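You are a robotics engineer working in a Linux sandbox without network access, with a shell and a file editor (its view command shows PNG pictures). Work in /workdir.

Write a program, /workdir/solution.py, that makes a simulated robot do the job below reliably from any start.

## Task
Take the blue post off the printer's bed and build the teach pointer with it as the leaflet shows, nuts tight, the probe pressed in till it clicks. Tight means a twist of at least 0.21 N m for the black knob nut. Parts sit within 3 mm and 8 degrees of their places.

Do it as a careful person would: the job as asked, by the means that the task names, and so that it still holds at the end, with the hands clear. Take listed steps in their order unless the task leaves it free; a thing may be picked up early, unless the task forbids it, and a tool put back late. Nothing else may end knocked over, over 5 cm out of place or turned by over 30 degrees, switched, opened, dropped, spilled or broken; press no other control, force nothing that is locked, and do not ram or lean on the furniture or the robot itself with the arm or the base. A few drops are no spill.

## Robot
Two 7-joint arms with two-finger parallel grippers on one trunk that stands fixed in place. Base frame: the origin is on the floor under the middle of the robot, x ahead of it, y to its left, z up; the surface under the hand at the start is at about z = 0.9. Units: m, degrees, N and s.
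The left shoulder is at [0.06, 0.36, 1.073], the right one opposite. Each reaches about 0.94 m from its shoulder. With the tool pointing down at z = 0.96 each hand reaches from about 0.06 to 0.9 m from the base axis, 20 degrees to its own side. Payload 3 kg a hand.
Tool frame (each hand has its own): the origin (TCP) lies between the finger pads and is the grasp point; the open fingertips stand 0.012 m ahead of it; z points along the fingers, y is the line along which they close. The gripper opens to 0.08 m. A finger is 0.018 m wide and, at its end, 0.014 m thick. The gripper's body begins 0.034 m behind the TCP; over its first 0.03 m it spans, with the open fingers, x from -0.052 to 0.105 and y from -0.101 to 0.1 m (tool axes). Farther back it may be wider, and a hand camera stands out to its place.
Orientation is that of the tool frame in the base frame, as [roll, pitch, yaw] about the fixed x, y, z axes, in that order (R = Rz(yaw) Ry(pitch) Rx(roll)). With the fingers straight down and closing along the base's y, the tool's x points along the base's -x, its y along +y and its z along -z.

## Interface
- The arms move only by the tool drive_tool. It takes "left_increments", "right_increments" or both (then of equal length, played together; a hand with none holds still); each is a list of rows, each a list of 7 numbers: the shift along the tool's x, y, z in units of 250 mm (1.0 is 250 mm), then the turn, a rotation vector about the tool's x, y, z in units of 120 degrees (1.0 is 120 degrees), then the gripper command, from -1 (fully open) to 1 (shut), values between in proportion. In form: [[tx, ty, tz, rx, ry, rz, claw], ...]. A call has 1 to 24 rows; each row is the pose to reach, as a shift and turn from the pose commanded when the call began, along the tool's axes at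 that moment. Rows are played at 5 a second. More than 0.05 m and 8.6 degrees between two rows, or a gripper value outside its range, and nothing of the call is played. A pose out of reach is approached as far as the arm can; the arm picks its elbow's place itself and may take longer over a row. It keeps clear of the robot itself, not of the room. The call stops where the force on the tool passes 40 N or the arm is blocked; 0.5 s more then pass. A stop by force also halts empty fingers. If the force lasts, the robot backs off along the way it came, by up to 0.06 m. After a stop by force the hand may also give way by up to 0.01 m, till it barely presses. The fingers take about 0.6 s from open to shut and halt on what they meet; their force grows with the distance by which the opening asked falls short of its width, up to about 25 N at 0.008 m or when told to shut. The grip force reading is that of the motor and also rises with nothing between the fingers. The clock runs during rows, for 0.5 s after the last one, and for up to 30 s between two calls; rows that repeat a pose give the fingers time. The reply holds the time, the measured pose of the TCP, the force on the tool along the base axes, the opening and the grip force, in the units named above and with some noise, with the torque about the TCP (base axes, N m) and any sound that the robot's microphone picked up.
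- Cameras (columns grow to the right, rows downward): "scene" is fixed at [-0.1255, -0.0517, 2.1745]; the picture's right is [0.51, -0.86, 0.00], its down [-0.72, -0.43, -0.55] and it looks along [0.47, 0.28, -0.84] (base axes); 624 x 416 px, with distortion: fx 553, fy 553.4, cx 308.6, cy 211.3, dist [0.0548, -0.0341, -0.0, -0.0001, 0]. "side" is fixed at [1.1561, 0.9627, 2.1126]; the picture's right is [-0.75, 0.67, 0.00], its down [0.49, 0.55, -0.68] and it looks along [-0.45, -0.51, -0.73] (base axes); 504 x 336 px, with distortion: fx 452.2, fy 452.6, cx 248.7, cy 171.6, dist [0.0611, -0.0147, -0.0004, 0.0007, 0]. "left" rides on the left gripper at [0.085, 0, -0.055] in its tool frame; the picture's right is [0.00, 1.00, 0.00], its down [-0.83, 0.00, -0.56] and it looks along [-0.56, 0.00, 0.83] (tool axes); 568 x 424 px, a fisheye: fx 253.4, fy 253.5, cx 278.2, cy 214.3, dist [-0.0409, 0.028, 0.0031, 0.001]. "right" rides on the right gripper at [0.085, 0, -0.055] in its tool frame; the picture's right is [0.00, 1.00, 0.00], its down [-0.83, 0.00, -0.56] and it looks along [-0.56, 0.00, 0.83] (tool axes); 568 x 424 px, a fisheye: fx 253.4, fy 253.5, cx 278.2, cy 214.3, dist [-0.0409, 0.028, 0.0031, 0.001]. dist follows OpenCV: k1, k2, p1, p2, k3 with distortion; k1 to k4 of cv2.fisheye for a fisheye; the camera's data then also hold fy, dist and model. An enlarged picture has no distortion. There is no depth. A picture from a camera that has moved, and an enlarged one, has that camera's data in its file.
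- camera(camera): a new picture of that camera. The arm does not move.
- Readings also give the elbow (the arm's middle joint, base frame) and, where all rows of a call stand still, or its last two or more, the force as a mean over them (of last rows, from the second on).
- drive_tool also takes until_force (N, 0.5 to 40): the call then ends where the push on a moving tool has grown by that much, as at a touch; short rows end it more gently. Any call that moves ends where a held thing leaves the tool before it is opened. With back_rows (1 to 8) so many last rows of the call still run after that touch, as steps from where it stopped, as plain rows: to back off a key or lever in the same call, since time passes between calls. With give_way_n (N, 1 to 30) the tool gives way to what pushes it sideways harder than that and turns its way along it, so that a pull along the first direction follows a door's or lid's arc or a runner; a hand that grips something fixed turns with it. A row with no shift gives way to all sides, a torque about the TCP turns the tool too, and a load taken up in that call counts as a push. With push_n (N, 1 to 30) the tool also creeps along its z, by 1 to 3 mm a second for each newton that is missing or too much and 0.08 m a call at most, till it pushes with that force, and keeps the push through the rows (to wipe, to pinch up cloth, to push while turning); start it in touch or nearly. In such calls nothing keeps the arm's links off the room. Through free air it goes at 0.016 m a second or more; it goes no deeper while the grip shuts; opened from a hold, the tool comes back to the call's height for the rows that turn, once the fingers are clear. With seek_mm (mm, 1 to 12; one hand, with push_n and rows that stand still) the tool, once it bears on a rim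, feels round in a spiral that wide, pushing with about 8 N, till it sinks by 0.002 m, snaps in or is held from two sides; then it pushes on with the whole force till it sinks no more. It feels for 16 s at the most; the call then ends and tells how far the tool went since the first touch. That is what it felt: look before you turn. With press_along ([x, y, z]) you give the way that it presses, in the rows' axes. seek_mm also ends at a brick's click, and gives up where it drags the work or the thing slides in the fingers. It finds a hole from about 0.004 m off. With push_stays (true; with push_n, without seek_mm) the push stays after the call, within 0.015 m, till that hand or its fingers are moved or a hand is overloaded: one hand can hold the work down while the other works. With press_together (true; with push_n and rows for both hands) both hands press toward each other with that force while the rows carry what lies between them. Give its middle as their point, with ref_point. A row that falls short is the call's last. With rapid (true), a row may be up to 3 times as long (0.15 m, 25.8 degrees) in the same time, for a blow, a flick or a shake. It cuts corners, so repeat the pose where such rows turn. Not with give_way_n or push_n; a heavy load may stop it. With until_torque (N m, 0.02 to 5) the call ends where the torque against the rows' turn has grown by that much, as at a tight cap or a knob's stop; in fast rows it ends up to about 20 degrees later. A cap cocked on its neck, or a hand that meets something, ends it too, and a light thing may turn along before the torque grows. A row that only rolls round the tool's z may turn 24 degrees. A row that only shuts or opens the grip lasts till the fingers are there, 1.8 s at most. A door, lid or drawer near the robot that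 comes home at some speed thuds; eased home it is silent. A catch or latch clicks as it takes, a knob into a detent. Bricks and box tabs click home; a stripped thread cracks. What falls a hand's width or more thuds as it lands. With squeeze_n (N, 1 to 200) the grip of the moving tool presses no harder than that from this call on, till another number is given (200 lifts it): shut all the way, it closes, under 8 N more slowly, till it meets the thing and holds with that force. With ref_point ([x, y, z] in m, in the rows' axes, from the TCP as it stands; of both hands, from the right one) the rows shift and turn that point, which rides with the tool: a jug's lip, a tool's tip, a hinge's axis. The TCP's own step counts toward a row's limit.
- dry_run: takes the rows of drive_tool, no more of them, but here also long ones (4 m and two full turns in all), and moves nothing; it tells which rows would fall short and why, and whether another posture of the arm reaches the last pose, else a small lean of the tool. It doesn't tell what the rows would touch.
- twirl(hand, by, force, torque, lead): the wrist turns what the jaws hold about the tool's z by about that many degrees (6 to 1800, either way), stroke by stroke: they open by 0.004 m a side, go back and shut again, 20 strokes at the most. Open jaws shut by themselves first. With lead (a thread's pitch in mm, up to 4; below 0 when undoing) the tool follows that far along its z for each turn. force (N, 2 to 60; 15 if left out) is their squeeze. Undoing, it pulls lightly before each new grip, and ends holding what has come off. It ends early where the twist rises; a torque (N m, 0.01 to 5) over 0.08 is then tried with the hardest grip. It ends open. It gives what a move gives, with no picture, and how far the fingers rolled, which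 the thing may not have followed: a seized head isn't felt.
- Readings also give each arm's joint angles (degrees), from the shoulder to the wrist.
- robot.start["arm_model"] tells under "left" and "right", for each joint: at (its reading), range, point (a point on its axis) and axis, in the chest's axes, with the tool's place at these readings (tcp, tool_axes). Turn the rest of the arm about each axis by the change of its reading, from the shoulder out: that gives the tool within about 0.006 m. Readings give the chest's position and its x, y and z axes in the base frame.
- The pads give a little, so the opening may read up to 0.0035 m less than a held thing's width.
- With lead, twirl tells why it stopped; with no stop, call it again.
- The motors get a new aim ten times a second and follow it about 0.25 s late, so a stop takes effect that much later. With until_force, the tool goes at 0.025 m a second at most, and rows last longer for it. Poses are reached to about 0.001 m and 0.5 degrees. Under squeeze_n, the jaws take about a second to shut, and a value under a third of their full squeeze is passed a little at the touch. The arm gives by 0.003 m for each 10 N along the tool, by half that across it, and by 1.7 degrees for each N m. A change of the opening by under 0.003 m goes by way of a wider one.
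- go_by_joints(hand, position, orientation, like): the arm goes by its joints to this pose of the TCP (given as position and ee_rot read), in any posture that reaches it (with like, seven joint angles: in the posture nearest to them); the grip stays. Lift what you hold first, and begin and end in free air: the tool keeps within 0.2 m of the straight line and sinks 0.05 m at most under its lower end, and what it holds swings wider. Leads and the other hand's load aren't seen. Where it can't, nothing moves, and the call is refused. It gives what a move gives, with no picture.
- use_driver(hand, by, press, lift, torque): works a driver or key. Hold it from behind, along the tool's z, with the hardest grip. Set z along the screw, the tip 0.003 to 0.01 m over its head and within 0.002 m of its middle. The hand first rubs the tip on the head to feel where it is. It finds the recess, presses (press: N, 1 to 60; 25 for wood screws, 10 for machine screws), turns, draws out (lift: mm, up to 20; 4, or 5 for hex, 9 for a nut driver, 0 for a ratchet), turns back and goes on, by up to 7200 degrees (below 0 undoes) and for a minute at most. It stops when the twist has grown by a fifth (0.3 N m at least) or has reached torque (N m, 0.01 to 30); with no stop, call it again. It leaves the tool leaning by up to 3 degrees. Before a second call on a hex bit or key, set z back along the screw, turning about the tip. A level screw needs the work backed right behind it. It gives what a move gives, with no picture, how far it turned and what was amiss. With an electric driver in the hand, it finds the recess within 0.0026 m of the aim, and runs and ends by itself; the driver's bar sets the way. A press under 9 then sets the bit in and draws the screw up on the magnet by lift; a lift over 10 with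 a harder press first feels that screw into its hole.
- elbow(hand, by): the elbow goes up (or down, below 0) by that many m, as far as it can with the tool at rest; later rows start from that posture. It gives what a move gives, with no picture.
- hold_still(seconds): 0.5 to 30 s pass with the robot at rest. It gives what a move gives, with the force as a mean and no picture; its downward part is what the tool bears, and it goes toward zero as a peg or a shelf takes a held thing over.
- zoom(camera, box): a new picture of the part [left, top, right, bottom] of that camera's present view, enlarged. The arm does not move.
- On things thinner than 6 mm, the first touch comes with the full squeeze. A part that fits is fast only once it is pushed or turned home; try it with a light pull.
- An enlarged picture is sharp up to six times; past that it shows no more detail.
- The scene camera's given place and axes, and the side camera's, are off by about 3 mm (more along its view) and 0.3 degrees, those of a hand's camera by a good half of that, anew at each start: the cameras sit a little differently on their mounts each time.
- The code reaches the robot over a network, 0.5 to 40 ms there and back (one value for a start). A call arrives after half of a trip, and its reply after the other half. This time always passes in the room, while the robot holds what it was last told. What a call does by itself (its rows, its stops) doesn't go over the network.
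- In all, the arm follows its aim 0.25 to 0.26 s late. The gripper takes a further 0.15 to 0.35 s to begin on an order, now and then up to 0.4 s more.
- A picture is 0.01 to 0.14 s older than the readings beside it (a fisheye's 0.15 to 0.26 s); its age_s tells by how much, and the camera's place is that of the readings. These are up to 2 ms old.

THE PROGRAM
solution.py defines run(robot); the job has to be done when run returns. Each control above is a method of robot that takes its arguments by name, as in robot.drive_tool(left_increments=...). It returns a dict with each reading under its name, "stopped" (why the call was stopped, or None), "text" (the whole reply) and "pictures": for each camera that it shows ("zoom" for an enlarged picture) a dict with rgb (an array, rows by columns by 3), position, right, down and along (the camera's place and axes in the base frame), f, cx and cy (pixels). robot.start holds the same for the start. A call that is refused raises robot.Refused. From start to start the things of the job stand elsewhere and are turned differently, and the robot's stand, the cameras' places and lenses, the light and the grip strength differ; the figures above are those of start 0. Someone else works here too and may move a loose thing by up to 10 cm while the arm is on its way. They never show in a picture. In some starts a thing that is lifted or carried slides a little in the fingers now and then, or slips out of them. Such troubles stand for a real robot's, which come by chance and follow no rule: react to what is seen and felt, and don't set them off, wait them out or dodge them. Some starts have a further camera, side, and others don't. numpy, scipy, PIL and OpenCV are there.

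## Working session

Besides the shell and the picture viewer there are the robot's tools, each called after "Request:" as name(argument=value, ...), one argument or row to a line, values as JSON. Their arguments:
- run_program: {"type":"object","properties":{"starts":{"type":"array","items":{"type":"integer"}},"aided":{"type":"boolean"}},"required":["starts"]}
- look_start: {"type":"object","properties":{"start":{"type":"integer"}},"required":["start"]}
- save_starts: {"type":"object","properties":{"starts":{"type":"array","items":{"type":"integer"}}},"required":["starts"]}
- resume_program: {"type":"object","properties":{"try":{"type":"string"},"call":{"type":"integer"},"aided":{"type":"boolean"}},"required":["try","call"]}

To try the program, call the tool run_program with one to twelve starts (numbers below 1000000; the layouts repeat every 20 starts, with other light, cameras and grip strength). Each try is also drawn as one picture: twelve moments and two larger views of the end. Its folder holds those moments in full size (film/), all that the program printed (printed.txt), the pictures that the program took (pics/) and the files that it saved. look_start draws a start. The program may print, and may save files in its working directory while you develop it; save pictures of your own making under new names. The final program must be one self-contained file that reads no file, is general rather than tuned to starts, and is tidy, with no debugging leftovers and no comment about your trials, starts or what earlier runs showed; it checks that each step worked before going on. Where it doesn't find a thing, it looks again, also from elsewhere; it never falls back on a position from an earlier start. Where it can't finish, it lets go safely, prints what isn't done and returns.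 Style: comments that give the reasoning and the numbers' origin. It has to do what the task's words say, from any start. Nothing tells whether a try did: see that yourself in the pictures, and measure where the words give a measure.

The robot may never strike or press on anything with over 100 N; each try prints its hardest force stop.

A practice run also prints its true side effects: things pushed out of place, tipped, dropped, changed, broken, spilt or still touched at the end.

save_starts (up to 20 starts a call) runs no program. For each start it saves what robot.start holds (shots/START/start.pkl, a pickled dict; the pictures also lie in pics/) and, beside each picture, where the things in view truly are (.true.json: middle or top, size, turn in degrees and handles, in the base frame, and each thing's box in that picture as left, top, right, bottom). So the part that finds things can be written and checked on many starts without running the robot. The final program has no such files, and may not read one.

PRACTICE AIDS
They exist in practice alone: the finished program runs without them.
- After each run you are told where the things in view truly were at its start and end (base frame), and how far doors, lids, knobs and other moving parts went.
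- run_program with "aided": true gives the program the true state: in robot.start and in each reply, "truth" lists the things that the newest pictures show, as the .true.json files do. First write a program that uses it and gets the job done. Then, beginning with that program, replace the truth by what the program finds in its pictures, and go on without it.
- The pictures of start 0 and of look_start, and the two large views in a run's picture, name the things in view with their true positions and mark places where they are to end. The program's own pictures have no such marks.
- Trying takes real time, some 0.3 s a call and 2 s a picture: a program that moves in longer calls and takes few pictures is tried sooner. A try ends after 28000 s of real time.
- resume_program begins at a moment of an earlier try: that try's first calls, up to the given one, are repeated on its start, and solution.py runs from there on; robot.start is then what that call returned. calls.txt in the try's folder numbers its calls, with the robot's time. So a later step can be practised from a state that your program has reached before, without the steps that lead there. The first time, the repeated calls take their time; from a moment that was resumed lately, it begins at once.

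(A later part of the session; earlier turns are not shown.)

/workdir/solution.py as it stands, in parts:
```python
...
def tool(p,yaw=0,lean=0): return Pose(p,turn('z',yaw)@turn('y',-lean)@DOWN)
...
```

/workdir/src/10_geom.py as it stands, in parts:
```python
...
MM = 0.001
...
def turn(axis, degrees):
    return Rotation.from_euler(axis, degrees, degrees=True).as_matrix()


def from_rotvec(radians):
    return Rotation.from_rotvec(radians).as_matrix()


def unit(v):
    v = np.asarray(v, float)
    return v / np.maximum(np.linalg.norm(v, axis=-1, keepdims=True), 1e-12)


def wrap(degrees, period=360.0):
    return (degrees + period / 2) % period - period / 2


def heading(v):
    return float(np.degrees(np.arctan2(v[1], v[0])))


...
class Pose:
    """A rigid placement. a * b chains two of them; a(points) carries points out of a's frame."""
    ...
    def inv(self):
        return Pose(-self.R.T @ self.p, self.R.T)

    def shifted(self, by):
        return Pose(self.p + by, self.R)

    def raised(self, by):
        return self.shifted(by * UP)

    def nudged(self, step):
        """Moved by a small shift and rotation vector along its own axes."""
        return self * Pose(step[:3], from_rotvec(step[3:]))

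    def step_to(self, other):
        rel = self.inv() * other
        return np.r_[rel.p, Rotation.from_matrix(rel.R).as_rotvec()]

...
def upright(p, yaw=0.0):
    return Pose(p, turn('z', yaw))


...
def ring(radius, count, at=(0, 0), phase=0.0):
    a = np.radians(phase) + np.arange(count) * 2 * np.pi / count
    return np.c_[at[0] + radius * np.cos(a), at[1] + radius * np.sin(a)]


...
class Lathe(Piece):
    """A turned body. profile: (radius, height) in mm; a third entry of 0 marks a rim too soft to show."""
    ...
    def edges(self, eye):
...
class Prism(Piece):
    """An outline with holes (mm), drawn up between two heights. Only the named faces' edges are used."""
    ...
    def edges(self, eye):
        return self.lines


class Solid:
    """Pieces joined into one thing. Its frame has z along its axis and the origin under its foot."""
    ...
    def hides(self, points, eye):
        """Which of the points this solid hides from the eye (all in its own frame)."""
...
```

View /tmp/a.png

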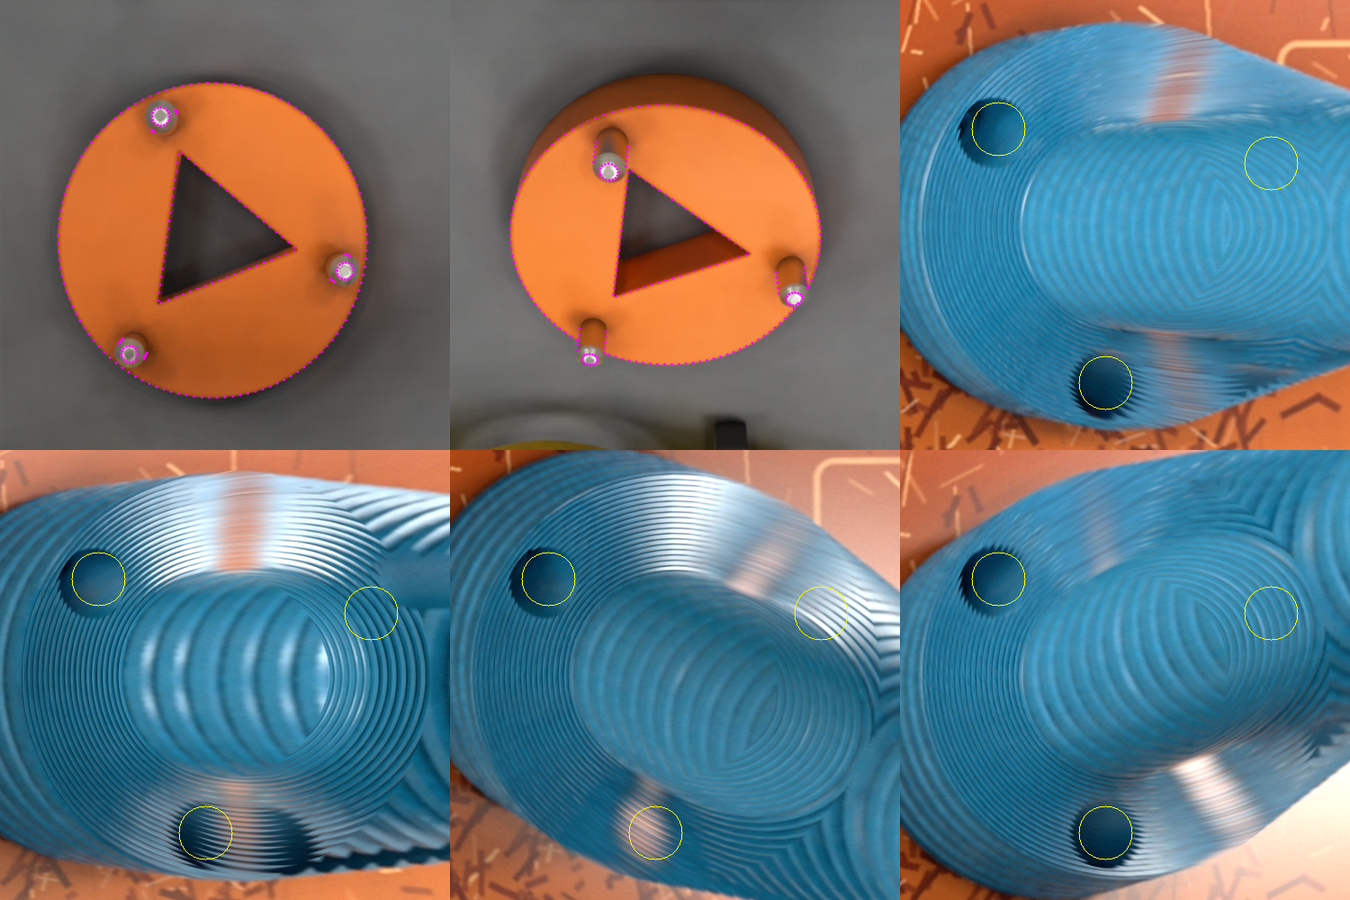

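```bash
cd /workdir; cat > src/20_parts.py <<'EOF'


# ---------------------------------------------------------------- the kit
# Sizes in mm, measured on the parts with the hand cameras. Built up, every part has yaw 0 in the
# stand's frame, whose y runs through the two studs.

STUD_Y = 58.65
FLANGE_TOP, PILLAR_TOP, STUD_TOP = 24.2, 67.6, 84.8
PIN_CIRCLE, PIN_BEARING = 24.9, 181.0
KEY_AT = (-2.0, 0.55)               # the triangular key is off centre, so the adapter fits one way only


def rectangle(half_x, half_y):
    return [(-half_x, -half_y), (half_x, -half_y), (half_x, half_y), (-half_x, half_y)]


def yoke_outline(waist=29.45, end=12.3):
    """The band round the middle eye and the two stud eyes."""
    a = np.arccos((waist - end) / STUD_Y)
    arcs = [(STUD_Y, end, -a, a), (0, waist, a, np.pi - a),
            (-STUD_Y, end, np.pi - a, np.pi + a), (0, waist, np.pi + a, 2 * np.pi - a)]
    return [(-radius * np.sin(t), y + radius * np.cos(t))
            for y, radius, first, last in arcs for t in np.linspace(first, last, 12)]


STAND = Solid(
    Prism(rectangle(44.9, 72), 0, 12.5, faces=('top',)),
    Lathe([(0, 12.5), (31.4, 12.5, 0), (31.4, FLANGE_TOP - 0.6, 0), (30.85, FLANGE_TOP), (0, FLANGE_TOP)]),
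    Prism(ring(16, 3, KEY_AT, PIN_BEARING), FLANGE_TOP, 31, faces=()),
    *[Lathe([(0, 12.5), (6.95, 12.5, 0), (6.95, PILLAR_TOP), (2.87, PILLAR_TOP, 0), (2.87, STUD_TOP - 1, 0),
             (1.95, STUD_TOP), (0, STUD_TOP)], at=(0, y)) for y in (-STUD_Y, STUD_Y)])
ADAPTER = Solid(
    Prism(ring(30, 72), 0, 11.5, holes=[ring(17, 3, KEY_AT, PIN_BEARING)]),
    *[Lathe([(0, 11.5), (2.8, 11.5, 0), (2.8, 19.9, 0), (1.5, 21.4), (0, 21.4)], at=pin)
      for pin in ring(PIN_CIRCLE, 3, phase=PIN_BEARING)])
POST_FOOT, POST_NECK = (31.9, 10.7), (15.9, 51.4)
POST = Solid(Lathe([(0, 0), (31.9, 0), (*POST_FOOT, 0), (*POST_NECK, 0), (15.9, 134.3), (12.4, 137.9), (0, 137.9)]))
YOKE = Solid(Prism(yoke_outline(), 0, 10, holes=[ring(25.35, 60), ring(3.4, 14, (0, STUD_Y)), ring(3.4, 14, (0, -STUD_Y))]))
NUT = Solid(Lathe([(3, 0, 0), (8.3, 0), (8.3, 8.3, 0), (13.8, 8.3), (13.8, 18.3, 0), (13.1, 18.9), (4.1, 18.9),
                   (3, 17.9, 0)]))
COLLAR = Solid(Lathe([(21, 0, 0), (27.4, 0), (27.4, 11.8), (23.2, 11.8, 0), (23.2, 50.9, 0), (21.6, 51.9),
                      (17.6, 51.9), (16.6, 50.9, 0), (16.6, 11, 0), (21, 11, 0)]))
CAP = Solid(Lathe([(16.5, 0, 0), (19.8, 0, 0), (20.75, 1), (20.75, 22.5), (20, 23, 0), (20.2, 27, 0), (18, 29),
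                   (9.1, 29), (9.1, 38.2, 0), (8.35, 39.2), (5.1, 39.2), (4.3, 38.2), (4.3, 26, 0), (0, 26),
                   (0, 22), (16.5, 22, 0)]))
PROBE = Solid(Lathe([(0, 0), (4, 0, 0), (4, 8, 0), (6.55, 8, 0), (6.55, 35.6), (0.6, 52.5, 0), (0, 52.5)]))
PROBE_CUP = Solid(Lathe([(4.5, 0, 0), (11.15, 0), (11.15, 7.8), (4.5, 7.8, 0)]))
GUARD = Solid(Lathe([(0, 0), (10.05, 0), (10.05, 44.7), (8.55, 46.2), (0, 46.2)]))
EOF
cat > src/30_vision.py <<'EOF'


# ---------------------------------------------------------------- the hand, as boxes in the tool frame

def hand_boxes(opening):
    """[low corner, high corner] of fingers, body, cable box, camera, its stalk and the wrist."""
    w = opening / 2 / MM
    finger = [[(-9.5, w, -9), (9.5, w + 14.5, 12)], [(-10.5, w + 3, -22), (10.5, w + 22, -9)],
              [(-12, w + 3, -34), (12, w + 28, -22)]]
    mirrored = [[(low[0], -high[1], low[2]), (high[0], -low[1], high[2])] for low, high in finger]
    rest = [[(-21, -102, -100), (21, 102, -34)], [(-53, -32, -92), (-21, 32, -50)],
            [(70, -20, -88), (106, 20, -48)], [(21, -8, -104), (75, 8, -68)], [(-48, -48, -260), (48, 48, -96)]]
    return np.array(finger + mirrored + rest, float) * MM


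def hand_hides(points, eye, opening):
    """Which points the fingers or the gripper's body hide from the eye (all in the tool frame)."""
    boxes = hand_boxes(opening)[:7]
    rays = eye - points
    rays[np.abs(rays) < 1e-9] = 1e-9
    crossings = (boxes[:, :, None] - points) / rays
    enter, leave = crossings.min(1).max(2), crossings.max(1).min(2)
    return ((leave > np.maximum(enter, 0)) & (enter < 1)).any(0)


# ---------------------------------------------------------------- pictures

class View:
    """A hand camera's picture. Its place is the tool's reading times the arm's (calibrated) mount."""

    def __init__(self, picture, arm):
        self.picture, self.arm = picture, arm
        self.tool, self.opening = arm.pose, arm.opening
        self.rgb = np.asarray(picture['rgb'])
        self.size = np.array(self.rgb.shape[1::-1])
        # The square root evens out the contrast of dark and bright things.
        self.image = cv2.GaussianBlur(16 * np.sqrt(self.rgb.astype(np.float32)), (0, 0), 1.0)
        self.responses = {}

    @property
    def eye(self):
        return self.tool(self.arm.mount.p)

    def project(self, points, mount=None):
        return to_pixels(self.picture, (self.tool * (mount or self.arm.mount)).inv()(points))

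    def pixels_per_metre(self, point):
        return self.picture['f'] / np.linalg.norm(point - self.eye)

    def shows(self, points):
        """Which points are in the picture and not behind the hand."""
        in_tool = self.tool.inv()(points)
        ahead = unit(self.arm.mount.inv()(in_tool))[:, 2] > 0.45
        uv = self.project(points)
        framed = ((uv > 4) & (uv < self.size - 5)).all(1)
        return ahead & framed & ~hand_hides(in_tool, self.arm.mount.p, self.opening)

    def sample(self, image, uv):
        flat = np.asarray(uv, np.float32).reshape(-1, 2)
        padded = np.zeros((-(-len(flat) // 1024) * 1024 or 1024, 2), np.float32)
        padded[:len(flat)] = flat
        values = cv2.remap(image, padded.reshape(-1, 1024, 2), None, cv2.INTER_LINEAR, borderMode=cv2.BORDER_REPLICATE)
        return values.reshape(len(padded), -1)[:len(flat)].reshape(*uv.shape[:-1], -1)

    def outline(self, solid, pose, others=()):
        """The solid's visible edge points (own frame), their pixels and their normals in the picture."""
        eye = pose.inv()(self.eye)
        points, directions = solid.edges(eye)
        keep = self.shows(pose(points))
        points, directions = points[keep], directions[keep]
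        keep = ~solid.hides(points, eye)
        for other, place in others:
            keep &= ~other.hides(place.inv()(pose(points)), place.inv()(self.eye))
        points, directions = points[keep], directions[keep]
        uv = self.project(pose(points))
        along = unit(self.project(pose(points + 0.1 * MM * directions)) - uv)
        return points, uv, np.c_[-along[:, 1], along[:, 0]]

    def nearest_edges(self, uv, normals, reach):
        """How far along each normal (pixels, within reach) the likeliest edge lies, and its strength."""
        steps = np.arange(-reach - 1, reach + 1.01, 0.5)
        along = np.c_[-normals[:, 1], normals[:, 0]]
        lines = uv[:, None] + steps[:, None] * normals[:, None]
        profile = sum(self.sample(self.image, lines + k * along[:, None]) for k in (-2, 0, 2)) / 3
        slope = np.linalg.norm(profile[:, 2:] - profile[:, :-2], axis=2)
        before, here, after, steps = slope[:, :-2], slope[:, 1:-1], slope[:, 2:], steps[2:-2]
        merit = np.where((here > before) & (here >= after), np.sqrt(here) * np.exp(-0.5 * (steps / (0.6 * reach)) ** 2), 0)
        best = np.arange(len(uv)), merit.argmax(1)
        bend = np.minimum(before[best] - 2 * here[best] + after[best], -1e-6)
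        offsets = steps[best[1]] + np.clip(0.25 * (before[best] - after[best]) / bend, -0.25, 0.25)
        return offsets, np.where(merit[best] > 0, here[best], 0)

    def response(self, blur):
        """For 12 edge directions: how clearly such an edge passes each pixel (0 to 1), blurred by that much."""
        blur = max(1, int(round(blur)))
        if blur not in self.responses:
            gx, gy = (cv2.Sobel(self.image, cv2.CV_32F, dx, 1 - dx, scale=0.125) for dx in (1, 0))
            xx, yy, xy = (gx * gx).sum(2), (gy * gy).sum(2), (gx * gy).sum(2)
            strength = np.hypot(xx - yy, 2 * xy)
            strength /= strength + WEAK_EDGE ** 2
            direction = 0.5 * np.arctan2(2 * xy, xx - yy)
            spread = cv2.getStructuringElement(cv2.MORPH_ELLIPSE, (blur | 1, blur | 1))
            self.responses[blur] = np.array([
                cv2.GaussianBlur(cv2.dilate(strength * np.cos(direction - k * np.pi / 12) ** 16, spread), (0, 0), blur / 2)
                for k in range(12)], np.float32)
        return self.responses[blur]


WEAK_EDGE = 2.0                     # grey levels a pixel; the grain of a smoothed picture stays below it


def to_pixels(picture, points):
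    """Pixels of points given along the camera's right, down and viewing axes."""
    flat = points[..., :2]
    if picture.get('model') == 'fisheye':
        theta = np.arctan2(np.linalg.norm(flat, axis=-1), points[..., 2])
        bent = theta * np.polyval([*picture['dist'][3::-1], 1], theta ** 2)
        flat = unit(flat) * bent[..., None]
    else:
        flat = flat / np.maximum(points[..., 2:], 1e-4)
    return flat * [picture['f'], picture.get('fy', picture['f'])] + [picture['cx'], picture['cy']]


# ---------------------------------------------------------------- fitting a solid to pictures

def spread(x=0.0, y=0.0, z=0.0, tip=0.0, yaw=0.0):
    """How unsure a pose is along its own axes (mm) and about them (degrees)."""
    return np.r_[np.array([x, y, z]) * MM, np.radians([tip, tip, yaw])]


def sweep(views, solid, pose, reach, step, yaws=(0,), others=()):
    """Try the solid at every level shift within reach, and at each yaw. Gives (score, pose), best first."""
    line = np.arange(-round(reach / step), round(reach / step) + 1) * step
    shifts = np.array([(x, y) for x in line for y in line])
    results = []
    for yaw in yaws:
        start = Pose(pose.p, turn('z', yaw) @ pose.R)
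        total, count = np.zeros(len(shifts)), 0
        for view in views:
            points, uv, normals = view.outline(solid, start, others)
            thin = slice(None, None, len(points) // 250 + 1)
            points, uv, normals = start(points[thin]), uv[thin], normals[thin]
            slopes = np.array([(view.project(points + d * MM) - uv) / MM for d in np.eye(3)[:2]])
            moved = np.round(uv + np.einsum('sd,dnc->snc', shifts, slopes)).astype(int)
            moved = np.clip(moved, 0, view.size - 1)
            bins = np.round(np.arctan2(normals[:, 1], normals[:, 0]) * 12 / np.pi).astype(int) % 12
            response = view.response(step * view.pixels_per_metre(pose.p))
            total += response[bins, moved[..., 1], moved[..., 0]].sum(1)
            count += len(points)
        best = total.argmax()
        results.append((total[best] / max(count, 40), start.shifted(np.r_[shifts[best], 0])))
    return sorted(results, key=lambda result: -result[0])


def fit(views, solid, pose, unsure, reach=2 * MM, others=(), mount_unsure=None):
    """Pull the solid's edges onto those in the pictures. Gives the pose and the share of edges that match.

    With mount_unsure, the mount of the camera that took the pictures is corrected along with the pose.
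    """
    arm, first, first_mount = views[0].arm, pose, views[0].arm.mount
    unsure = np.r_[unsure, np.zeros(6) if mount_unsure is None else mount_unsure]
    free = np.flatnonzero(unsure)
    nudges = np.eye(12)[free] * 1e-6
    share = 0.0
    for reach in np.r_[np.geomspace(reach, 0.5 * MM, 6), 0.4 * MM, 0.4 * MM]:
        slopes, gaps, trust, matched = [], [], [], []
        for view in views:
            points, uv, normals = view.outline(solid, pose, others)
            if len(points) < 8:
                continue
            scale = view.pixels_per_metre(pose(solid.middle))
            offsets, strength = view.nearest_edges(uv, normals, max(2.0, reach * scale))
            moved = np.array([view.project(pose.nudged(n[:6])(points), arm.mount.nudged(n[6:])) for n in nudges])
            slopes.append(((moved - uv) * normals).sum(2).T / 1e-6 / scale)
            gaps.append(offsets / scale)
            trust.append(np.where(strength > WEAK_EDGE / 2, strength / (strength + WEAK_EDGE), 0))
            matched.append((strength > WEAK_EDGE / 2) & (np.abs(offsets) < max(1.0, 0.3 * MM * scale)))
        if not gaps:
            return pose, 0.0
        slopes, gaps, trust = np.vstack(slopes), np.concatenate(gaps), np.concatenate(trust)
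        share = float(np.concatenate(matched).mean())
        gone = np.r_[first.step_to(pose), first_mount.step_to(arm.mount)][free]
        step = np.zeros(len(free))
        for _ in range(8):
            # Neighbouring edge points err together, so each counts as no better than 1 mm.
            weighted = slopes.T * trust / (1 + ((gaps - slopes @ step) / (reach / 3)) ** 2) / MM ** 2
            step = np.linalg.solve(weighted @ slopes + np.diag(unsure[free] ** -2.0),
                                   weighted @ gaps - gone / unsure[free] ** 2)
        full = np.zeros(12)
        full[free] = step
        pose, arm.mount = pose.nudged(full[:6]), arm.mount.nudged(full[6:])
    return pose, share
EOF
cat > src/40_arm.py <<'EOF'


# ---------------------------------------------------------------- an arm

FINGERS_DOWN = np.array([[-1.0, 0, 0], [0, 1, 0], [0, 0, -1]])
WIDEST = 80 * MM


class Trouble(Exception):
    """A step did not work out."""


def tool_pose(p, yaw=0.0, lean=0.0):
    """Fingers down, the camera looking toward yaw; lean swings the fingertips that way too."""
    return Pose(p, turn('z', yaw) @ turn('y', -lean) @ FINGERS_DOWN)


class Arm:
    def __init__(self, robot, side):
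        self.robot, self.side = robot, side
        self.sign = 1 if side == 'left' else -1
        self.reply = robot.start
        self.claw = -1.0
        self.lens = robot.start['pictures'][side]
        axes = np.c_[self.lens['right'], self.lens['down'], self.lens['along']]
        self.mount = self.pose.inv() * Pose(self.lens['position'], Rotation.from_matrix(axes).as_matrix())
        self.sounds = []

    def reading(self, name):
        return self.reply[f'{self.side}_{name}']

    @property
    def pose(self):
        return Pose(self.reading('position'), Rotation.from_euler('xyz', self.reading('ee_rot'), degrees=True).as_matrix())

    @property
    def opening(self):
        return self.reading('gripper_width')

    @property
    def force(self):
        return np.array(self.reading('wrist_force'))

    def yaw_of(self, pose):
        """The tool's yaw, unwrapped over the range that this arm's last joint can turn through."""
        middle = -80 * self.sign
        return middle + wrap(heading(pose.R[:, 1]) - 90 - middle)

    def note(self, reply):
        self.reply = reply
        return reply

    def rows(self, start, poses):
        steps = [start.step_to(pose) for pose in poses]
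        return [[*map(float, step[:3] / 0.25), *map(float, np.degrees(step[3:]) / 120), float(self.claw)] for step in steps]

    def play(self, poses, **options):
        """Run through the poses. Rows count from the measured pose, which closes the loop call by call."""
        start = self.pose
        for i in range(0, len(poses), 24):
            self.note(self.robot.drive_tool(**{f'{self.side}_increments': self.rows(start, poses[i:i + 24])}, **options))
            if self.reply['stopped']:
                break
            start = poses[i:i + 24][-1]
        return self.reply['stopped']

    def line(self, start, end, pace=35 * MM, spin=7.5):
        """Poses from start to end, at most pace and spin apart. The yaw never winds the wrong way round."""
        yaw0, yaw1 = self.yaw_of(start), self.yaw_of(end)
        rest = turn('z', -yaw0) @ start.R
        change = Rotation.from_matrix(rest.T @ turn('z', -yaw1) @ end.R).as_rotvec()
        count = int(np.ceil(max(np.linalg.norm(end.p - start.p) / pace,
                                (np.degrees(np.linalg.norm(change)) + abs(yaw1 - yaw0)) / spin, 1)))
        return [Pose(start.p + f * (end.p - start.p), turn('z', yaw0 + f * (yaw1 - yaw0)) @ rest @ from_rotvec(f * change))
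                for f in np.arange(1, count + 1) / count]

    def miss(self, target):
        step = self.pose.step_to(target)
        return np.linalg.norm(step[:3]), np.degrees(np.linalg.norm(step[3:]))

    def move(self, *targets, pace=35 * MM, **options):
        """Through free air. Raises Trouble where the arm is stopped or stays away from the last target."""
        poses = [pose for a, b in zip([self.pose, *targets], targets) for pose in self.line(a, b, pace)]
        for _ in range(3):
            if self.play(poses + poses[-1:], **options):
                raise Trouble(f'the {self.side} arm was stopped: {self.reply["stopped"]}')
            distance, angle = self.miss(targets[-1])
            if distance < 6 * MM and angle < 2:
                return
            poses = self.line(self.pose, targets[-1], pace)
        raise Trouble(f'the {self.side} arm does not reach {np.round(targets[-1].p, 3)}')

    def settle(self, target, within=0.4 * MM, tries=8):
        """The joints stick and slip by about 1 mm, so small corrections are repeated till one lands."""
        for _ in range(tries):
            step = self.pose.step_to(target)
            off = target.p - self.pose.p
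            if np.hypot(*off[:2]) < within and abs(off[2]) < 3 * within and np.linalg.norm(step[3:]) < np.radians(0.35):
                return
            self.play([self.pose.nudged(0.8 * step)] * 2)

    def set_opening(self, width, **options):
        self.claw = float(np.clip(1 - 2 * width / WIDEST, -1, 1))
        self.play([self.pose] * 2, **options)

    def wait(self, seconds=0.5):
        self.note(self.robot.hold_still(seconds=seconds))

    def look(self):
        return View(self.robot.camera(camera=self.side)['pictures'][self.side], self)

    def zoom(self, points, margin=8 * MM):
        """An enlarged picture that frames the points."""
        seen = (self.pose * self.mount).inv()(np.atleast_2d(points))
        uv = to_pixels(self.lens, seen)
        size = np.array(self.lens['rgb'].shape[1::-1])
        half = np.ptp(uv, axis=0).max() / 2 + margin * self.lens['f'] / np.linalg.norm(seen, axis=1).min()
        half = np.clip(half, size[0] / 12, 0.45 * size[1])     # sharp up to six times
        middle = np.clip((uv.min(0) + uv.max(0)) / 2, half, size - 1 - half)
        box = [int(v) for v in np.r_[middle - half, middle + half]]
        return View(self.robot.zoom(camera=self.side, box=box)['pictures']['zoom'], self)

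    def viewpoint(self, target, distance, yaw, elevation, lean=None):
        """The tool pose from which the camera sees target at that distance, heading and angle below level."""
        if lean is None:
            lean = 68 - elevation       # target 12 degrees off the picture's middle, away from the fingers
        R = tool_pose((0, 0, 0), yaw, lean).R
        sight = turn('z', yaw) @ turn('y', elevation) @ [1, 0, 0]
        return Pose(target - distance * sight - R @ self.mount.p, R)
EOF
cat > dev/dbg.py <<'EOF'


# ---- development aids
import pickle
from PIL import Image
np.set_printoptions(precision=2,suppress=True,linewidth=220)
COUNT=[0]
def show(view,name,items=(),others=()):
    im=view.rgb.copy()
    for (solid,pose),col in zip(items,[(255,0,255),(0,255,255),(0,255,0),(255,255,0)]*5):
        for u in view.outline(solid,pose,[o for o in list(items)+list(others) if o[0] is not solid])[1]:
            cv2.circle(im,(int(u[0]*16),int(u[1]*16)),12,col,-1,cv2.LINE_AA,4)
    COUNT[0]+=1
    Image.fromarray(im).save(f'v{COUNT[0]:03d}_{name}.png')
    pickle.dump(dict(picture=view.picture,tool=(view.tool.p,view.tool.R),opening=view.opening,mount=(view.arm.mount.p,view.arm.mount.R),side=view.arm.side,poses=[(p.p,p.R) for s,p in items]),open(f'v{COUNT[0]:03d}_{name}.pkl','wb'))
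def ps(P): return f'{P.p*1000} yaw {P.yaw:.2f} tilt {P.tilt:.2f}'
def rep(a,tag=''):
    l=a.reply
    extra=[x for x in l['text'].split('\n') if not x.startswith(('left','right','chest','clock'))]
    print(a.side[0],tag,f"t={l['clock']}",a.pose.p*1000,'F',a.force,'T',a.reading('torque'),'w',a.opening,a.reading('grasp_force'),np.round(a.reading('joint angles')).astype(int),' | '.join(extra)[:400])
def truth(r,name): return [t for t in r['truth'] if t['name']==name]
def tpose(t,solid):
    return upright([*t['centre'][:2],t['foot_top_z'][0]],t['yaw']+90)
def tprint(r,*names):
    for n in names:
        for t in truth(r,n): print('   TRUE',n,t['centre'],t['yaw'],t['tilt'],t['foot_top_z'])
def calibrate0(arm,guess):
    views=[]
    T=guess([0,0,.04])
    for yaw,el in [(0,50),(-50,85),(-120,60)]:
        arm.move(arm.viewpoint(T,.24,yaw*arm.sign,el)); arm.wait()
        views.append(arm.zoom(guess(STAND.corners)))
    m0=arm.mount
    p=guess
    for i in range(2):
        p,q=fit(views,STAND,p,spread(5,5,.05,0,2),reach=5*MM,mount_unsure=spread(3,3,3,.3,.3))
    print('stand',ps(p),q,'mount',arm.mount.p*1000,np.degrees(m0.step_to(arm.mount)[3:]))
    print('MOUNT',arm.side,repr(list(map(float,np.r_[arm.mount.p,Rotation.from_matrix(arm.mount.R).as_rotvec()].round(6)))))
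    for v in views: show(v,'stand',[(STAND,p)])
    return p
EOF
cat > dev/exp.py <<'EOF'
def run(robot):
    L,R=Arm(robot,'left'),Arm(robot,'right')
    L.move(tool_pose([0.35,0.5,1.35])); R.wait()
    stand=upright([.55,.03,.904])
    R.move(tool_pose([0.45,-0.1,1.25]))
    calibrate0(R,stand)
    R.move(tool_pose([0.35,-0.5,1.3])); L.wait()
    L.move(tool_pose([0.45,0.15,1.25]))
    stand=calibrate0(L,stand)
    ad=tpose(truth(robot.start,'pin adapter')[0],ADAPTER)
    yaw=-60+ad.yaw
    L.move(tool_pose(ad.p+[0,0,.09],yaw)); L.wait()
    v=L.zoom(ad(ADAPTER.corners)); ad,q=fit([v],ADAPTER,ad,spread(3,3,0,0,5)); print('adapter',ps(ad),q); show(v,'ad',[(ADAPTER,ad)])
    G=tool_pose(ad.p+[0,0,.0135],yaw)
    L.move(G.raised(.015),pace=.015); L.settle(G.raised(.015)); rep(L)
    L.play(L.line(L.pose,G,.005)+[G],until_force=6); rep(L,'down')
    L.set_opening(0); rep(L,'shut')
    held=L.pose.inv()*ad
    L.move(G.raised(.09),pace=.015); L.wait(); rep(L,'up')
    v=L.zoom((L.pose*held)(ADAPTER.corners)); p,q=fit([v],ADAPTER,L.pose*held,spread(2,2,1,3,3)); show(v,'held',[(ADAPTER,p)])
    h2=L.pose.inv()*p; print('held change',held.step_to(h2)*[1e3,1e3,1e3,57,57,57],q); held=h2
    seat=stand*Pose([0,0,FLANGE_TOP*MM])
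    T=seat*held.inv()
    L.move(T.raised(.07)); L.move(T.raised(.012),pace=.015); L.wait(); rep(L)
    v=L.zoom(np.vstack([stand(STAND.corners)])); 
    s2,q=fit([v],STAND,stand,spread(2,2,0,0,1),others=[(ADAPTER,L.pose*held)]); print('stand again',ps(s2),q); show(v,'over',[(STAND,s2),(ADAPTER,L.pose*held)])
    for i in range(8):
        t=T.raised(.010); st=L.pose.step_to(t); print(' err',(L.pose.p-t.p)*1000,np.degrees(st[3:]))
        if np.hypot(*st[:2])<.0003 and abs(st[2])<.002: break
        L.play([L.pose.nudged(.8*st)]*2)
    L.play(L.line(L.pose,T.raised(-.003),.002),until_force=6); rep(L,'in'); print((L.pose.p-T.p)*1000)
    L.set_opening(.07); rep(L)
    L.move(T.raised(.1),pace=.015)
    v=L.zoom(stand(STAND.corners)); p,q=fit([v],ADAPTER,seat,spread(2,2,3,3,3),others=[(STAND,stand)]); print('adapter',ps(p),q); show(v,'done',[(ADAPTER,p)])
    tprint(robot.camera(camera='left'),'pin adapter','flange stand')
EOF
cat > dev/mk.sh <<'EOF'
#!/bin/bash
cd /workdir; cat src/10_geom.py src/20_parts.py src/30_vision.py src/40_arm.py dev/dbg.py dev/exp.py > solution.py; python3 -c "exec(open('solution.py').read())"
EOF
chmod +x dev/mk.sh; dev/mk.sh
```

```text
(no output)
```

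Request:
run_program(
  starts=[4],
  aided=true,
)

```text
start 4: the program ran to its end; ended at 74 s after 54 calls; force stops 0; side effects: none; picture: runs/006_start4/film.png
truly, at the start (base frame, m): blue printed part middle [0.848, 0.067, 1.058], turned 113.0 degrees; pin adapter middle [0.5, 0.22, 0.915], turned -70.0 degrees; clamp yoke middle [0.585, 0.19, 0.919], turned -90.0 degrees; grip collar middle [0.614, -0.286, 0.926], turned 23.0 degrees; nose cap middle [0.665, 0.231, 0.919], turned -56.0 degrees; tip guard middle [0.661, -0.086, 0.923], turned -178.0 degrees; black knob nut middle [0.535, -0.142, 0.913], turned 68.0 degrees; black knob nut middle [0.649, 0.03, 0.911], turned 139.0 degrees; steel probe middle [0.58, -0.175, 0.93], turned -90.0 degrees; print key middle [0.795, -0.212, 1.061], slid to -0.0 (shut 0.0, open 0.003); stop key middle [0.796, -0.249, 1.061], slid to -0.0 (shut 0.0, open 0.003); pointer leaflet middle [0.539, 0.561, 1.033], turned -93.0 degrees; heat key middle [0.795, -0.212, 1.03], slid to -0.0 (shut 0.0, open 0.003); printed gear middle [0.7, 0.4, 0.908], turned -90.0 degrees; feed key middle [0.796, -0.249, 1.03], slid to -0.0 (shut 0.0, open 0.003); printed test cube middle [0.735, 0.31, 0.91], turned 21.0 degrees
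truly, at the end (base frame, m): blue printed part middle [0.848, 0.067, 1.058], turned 113.0 degrees; pin adapter middle [0.55, 0.03, 0.941], turned -90.0 degrees; clamp yoke middle [0.585, 0.19, 0.919], turned -90.0 degrees; grip collar middle [0.614, -0.286, 0.926], turned 23.0 degrees; nose cap middle [0.665, 0.231, 0.919], turned -56.0 degrees; tip guard middle [0.661, -0.086, 0.923], turned -178.0 degrees; black knob nut middle [0.535, -0.142, 0.913], turned 68.0 degrees; black knob nut middle [0.649, 0.03, 0.911], turned 139.0 degrees; steel probe middle [0.58, -0.175, 0.93], turned -90.0 degrees; flange stand middle [0.55, 0.03, 0.946], turned -90.0 degrees; pointer kit tray middle [0.54, 0.03, 0.907], turned -90.0 degrees; hex key middle [0.7, 0.14, 0.902], turned -78.0 degrees; pliers middle [0.723, -0.09, 0.908], turned 82.0 degrees; print bed middle [0.885, 0.03, 0.98], slid to 0.17 (shut 0.0, open 0.17); heat key middle [0.795, -0.212, 1.03], slid to -0.0 (shut 0.0, open 0.003); print key middle [0.795, -0.212, 1.061], slid to -0.0 (shut 0.0, open 0.003)
truly, parts that move: print key slides from 0 (shut) to 3 (open) mm: -0 at the start, -0 to -0 on the way, -0 at the end; stop key slides from 0 (shut) to 3 (open) mm: -0 at the start, -0 to -0 on the way, -0 at the end; heat key slides from 0 (shut) to 3 (open) mm: -0 at the start, -0 to -0 on the way, -0 at the end; feed key slides from 0 (shut) to 3 (open) mm: -0 at the start, -0 to -0 on the way, -0 at the end; bed key slides from 0 (shut) to 3 (open) mm: -0 at the start, -0 to -0 on the way, -0 at the end; home key slides from 0 (shut) to 3 (open) mm: -0 at the start, -0 to -0 on the way, -0 at the end; print bed slides from 0 (shut) to 170 (open) mm: 170 at the start, 170 to 170 on the way, 170 at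 the end; head cable chain slides from 0 (shut) to 55 (open) mm: 0 at the start, 0 to 0 on the way, 0 at the end
stand [550.07  29.69 904.01] yaw -0.34 tilt 0.00 0.9068100358422939 mount [ 85.4    2.25 -58.09] [-0.02 -0.18  0.19]
MOUNT right [0.085397, 0.002247, -0.05809, -0.465723, -0.472214, 1.523895]
stand [549.98  29.51 904.03] yaw 0.35 tilt 0.00 0.8659846547314578 mount [ 86.78   1.94 -55.98] [-0.18  0.25 -0.26]
MOUNT left [0.08678, 0.001941, -0.055983, -0.470884, -0.46938, 1.513751]
adapter [500.63 219.3  904.  ] yaw 20.24 tilt 0.00 0.9774436090225563
l  t=50.1 [500.3 219.5 932.3] F [-0.7  0.3 -0.1] T [0.02, -0.02, -0.01] w 0.0799 0.1 [-27  -2  45 144   3  38 -24] 
l down t=51.5 [500.8 217.9 918.2] F [ 0.5 -0.5 -0.1] T [0.01, 0.0, 0.03] w 0.0799 0.0 [-27   0  45 144   0  36 -22] 
l shut t=53.5 [500.8 217.9 918.3] F [-0.5 -0.5  0.1] T [0.01, 0.03, 0.03] w 0.0576 22.2 [-27   0  45 144   0  36 -22] 
l up t=56.5 [ 501.4  221.1 1005.2] F [-0.2  0.   0.7] T [0.0, -0.01, -0.03] w 0.0576 22.6 [-27 -13  44 140  12  50 -32] 
held change [-0.95 -0.42  1.51 -0.    0.19 -0.15] 0.7676348547717843
l  t=62.9 [550.3  30.1 951.9] F [-0.2  0.2 -1.6] T [-0.03, -0.01, 0.01] w 0.0575 22.3 [-12  23  49 116 -22  50 -11] 
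stand again [549.27  30.19 904.03] yaw 0.37 tilt 0.00 0.7946859903381642
 err [-0.28  1.53  0.88] [ 0.13  0.31 -0.06]
 err [-0.68  0.43  0.68] [-0.17 -0.19 -0.06]
 err [ 1.42 -0.27 -0.02] [ 0.13  0.31 -0.06]
 err [ 0.42  0.13 -0.42] [-0.17 -0.19 -0.06]
 err [0.22 0.23 0.48] [-0.17 -0.09 -0.06]
 err [-0.58  0.53 -0.32] [ 0.13  0.31 -0.06]
 err [ 0.12  0.03 -0.02] [ 0.13 -0.19  0.34]
l in t=70.4 [550.4  28.6 944.2] F [ 0.3 -0.7  0.8] T [-0.04, 0.02, -0.01] w 0.0575 22.0 [-11  24  48 116 -23  50 -10] stopped in row 6 (left hand): the force on the tool changed by as much as was asked; the commanded pose now lies on the row's line, as far along as the tool got
[-0.18  0.03  3.18]
l  t=71.6 [549.5  29.1 944.1] F [0.3 0.6 0. ] T [0.0, -0.02, -0.01] w 0.0698 0.0 [-12  24  48 116 -23  50 -10] 
adapter [550.13  28.87 928.98] yaw 0.17 tilt 0.73 0.902542372881356
   TRUE pin adapter [0.55, 0.03, 0.941] -90.0 0 [0.93, 0.952]
   TRUE flange stand [0.55, 0.03, 0.946] -90.0 0 [0.904, 0.989]
```

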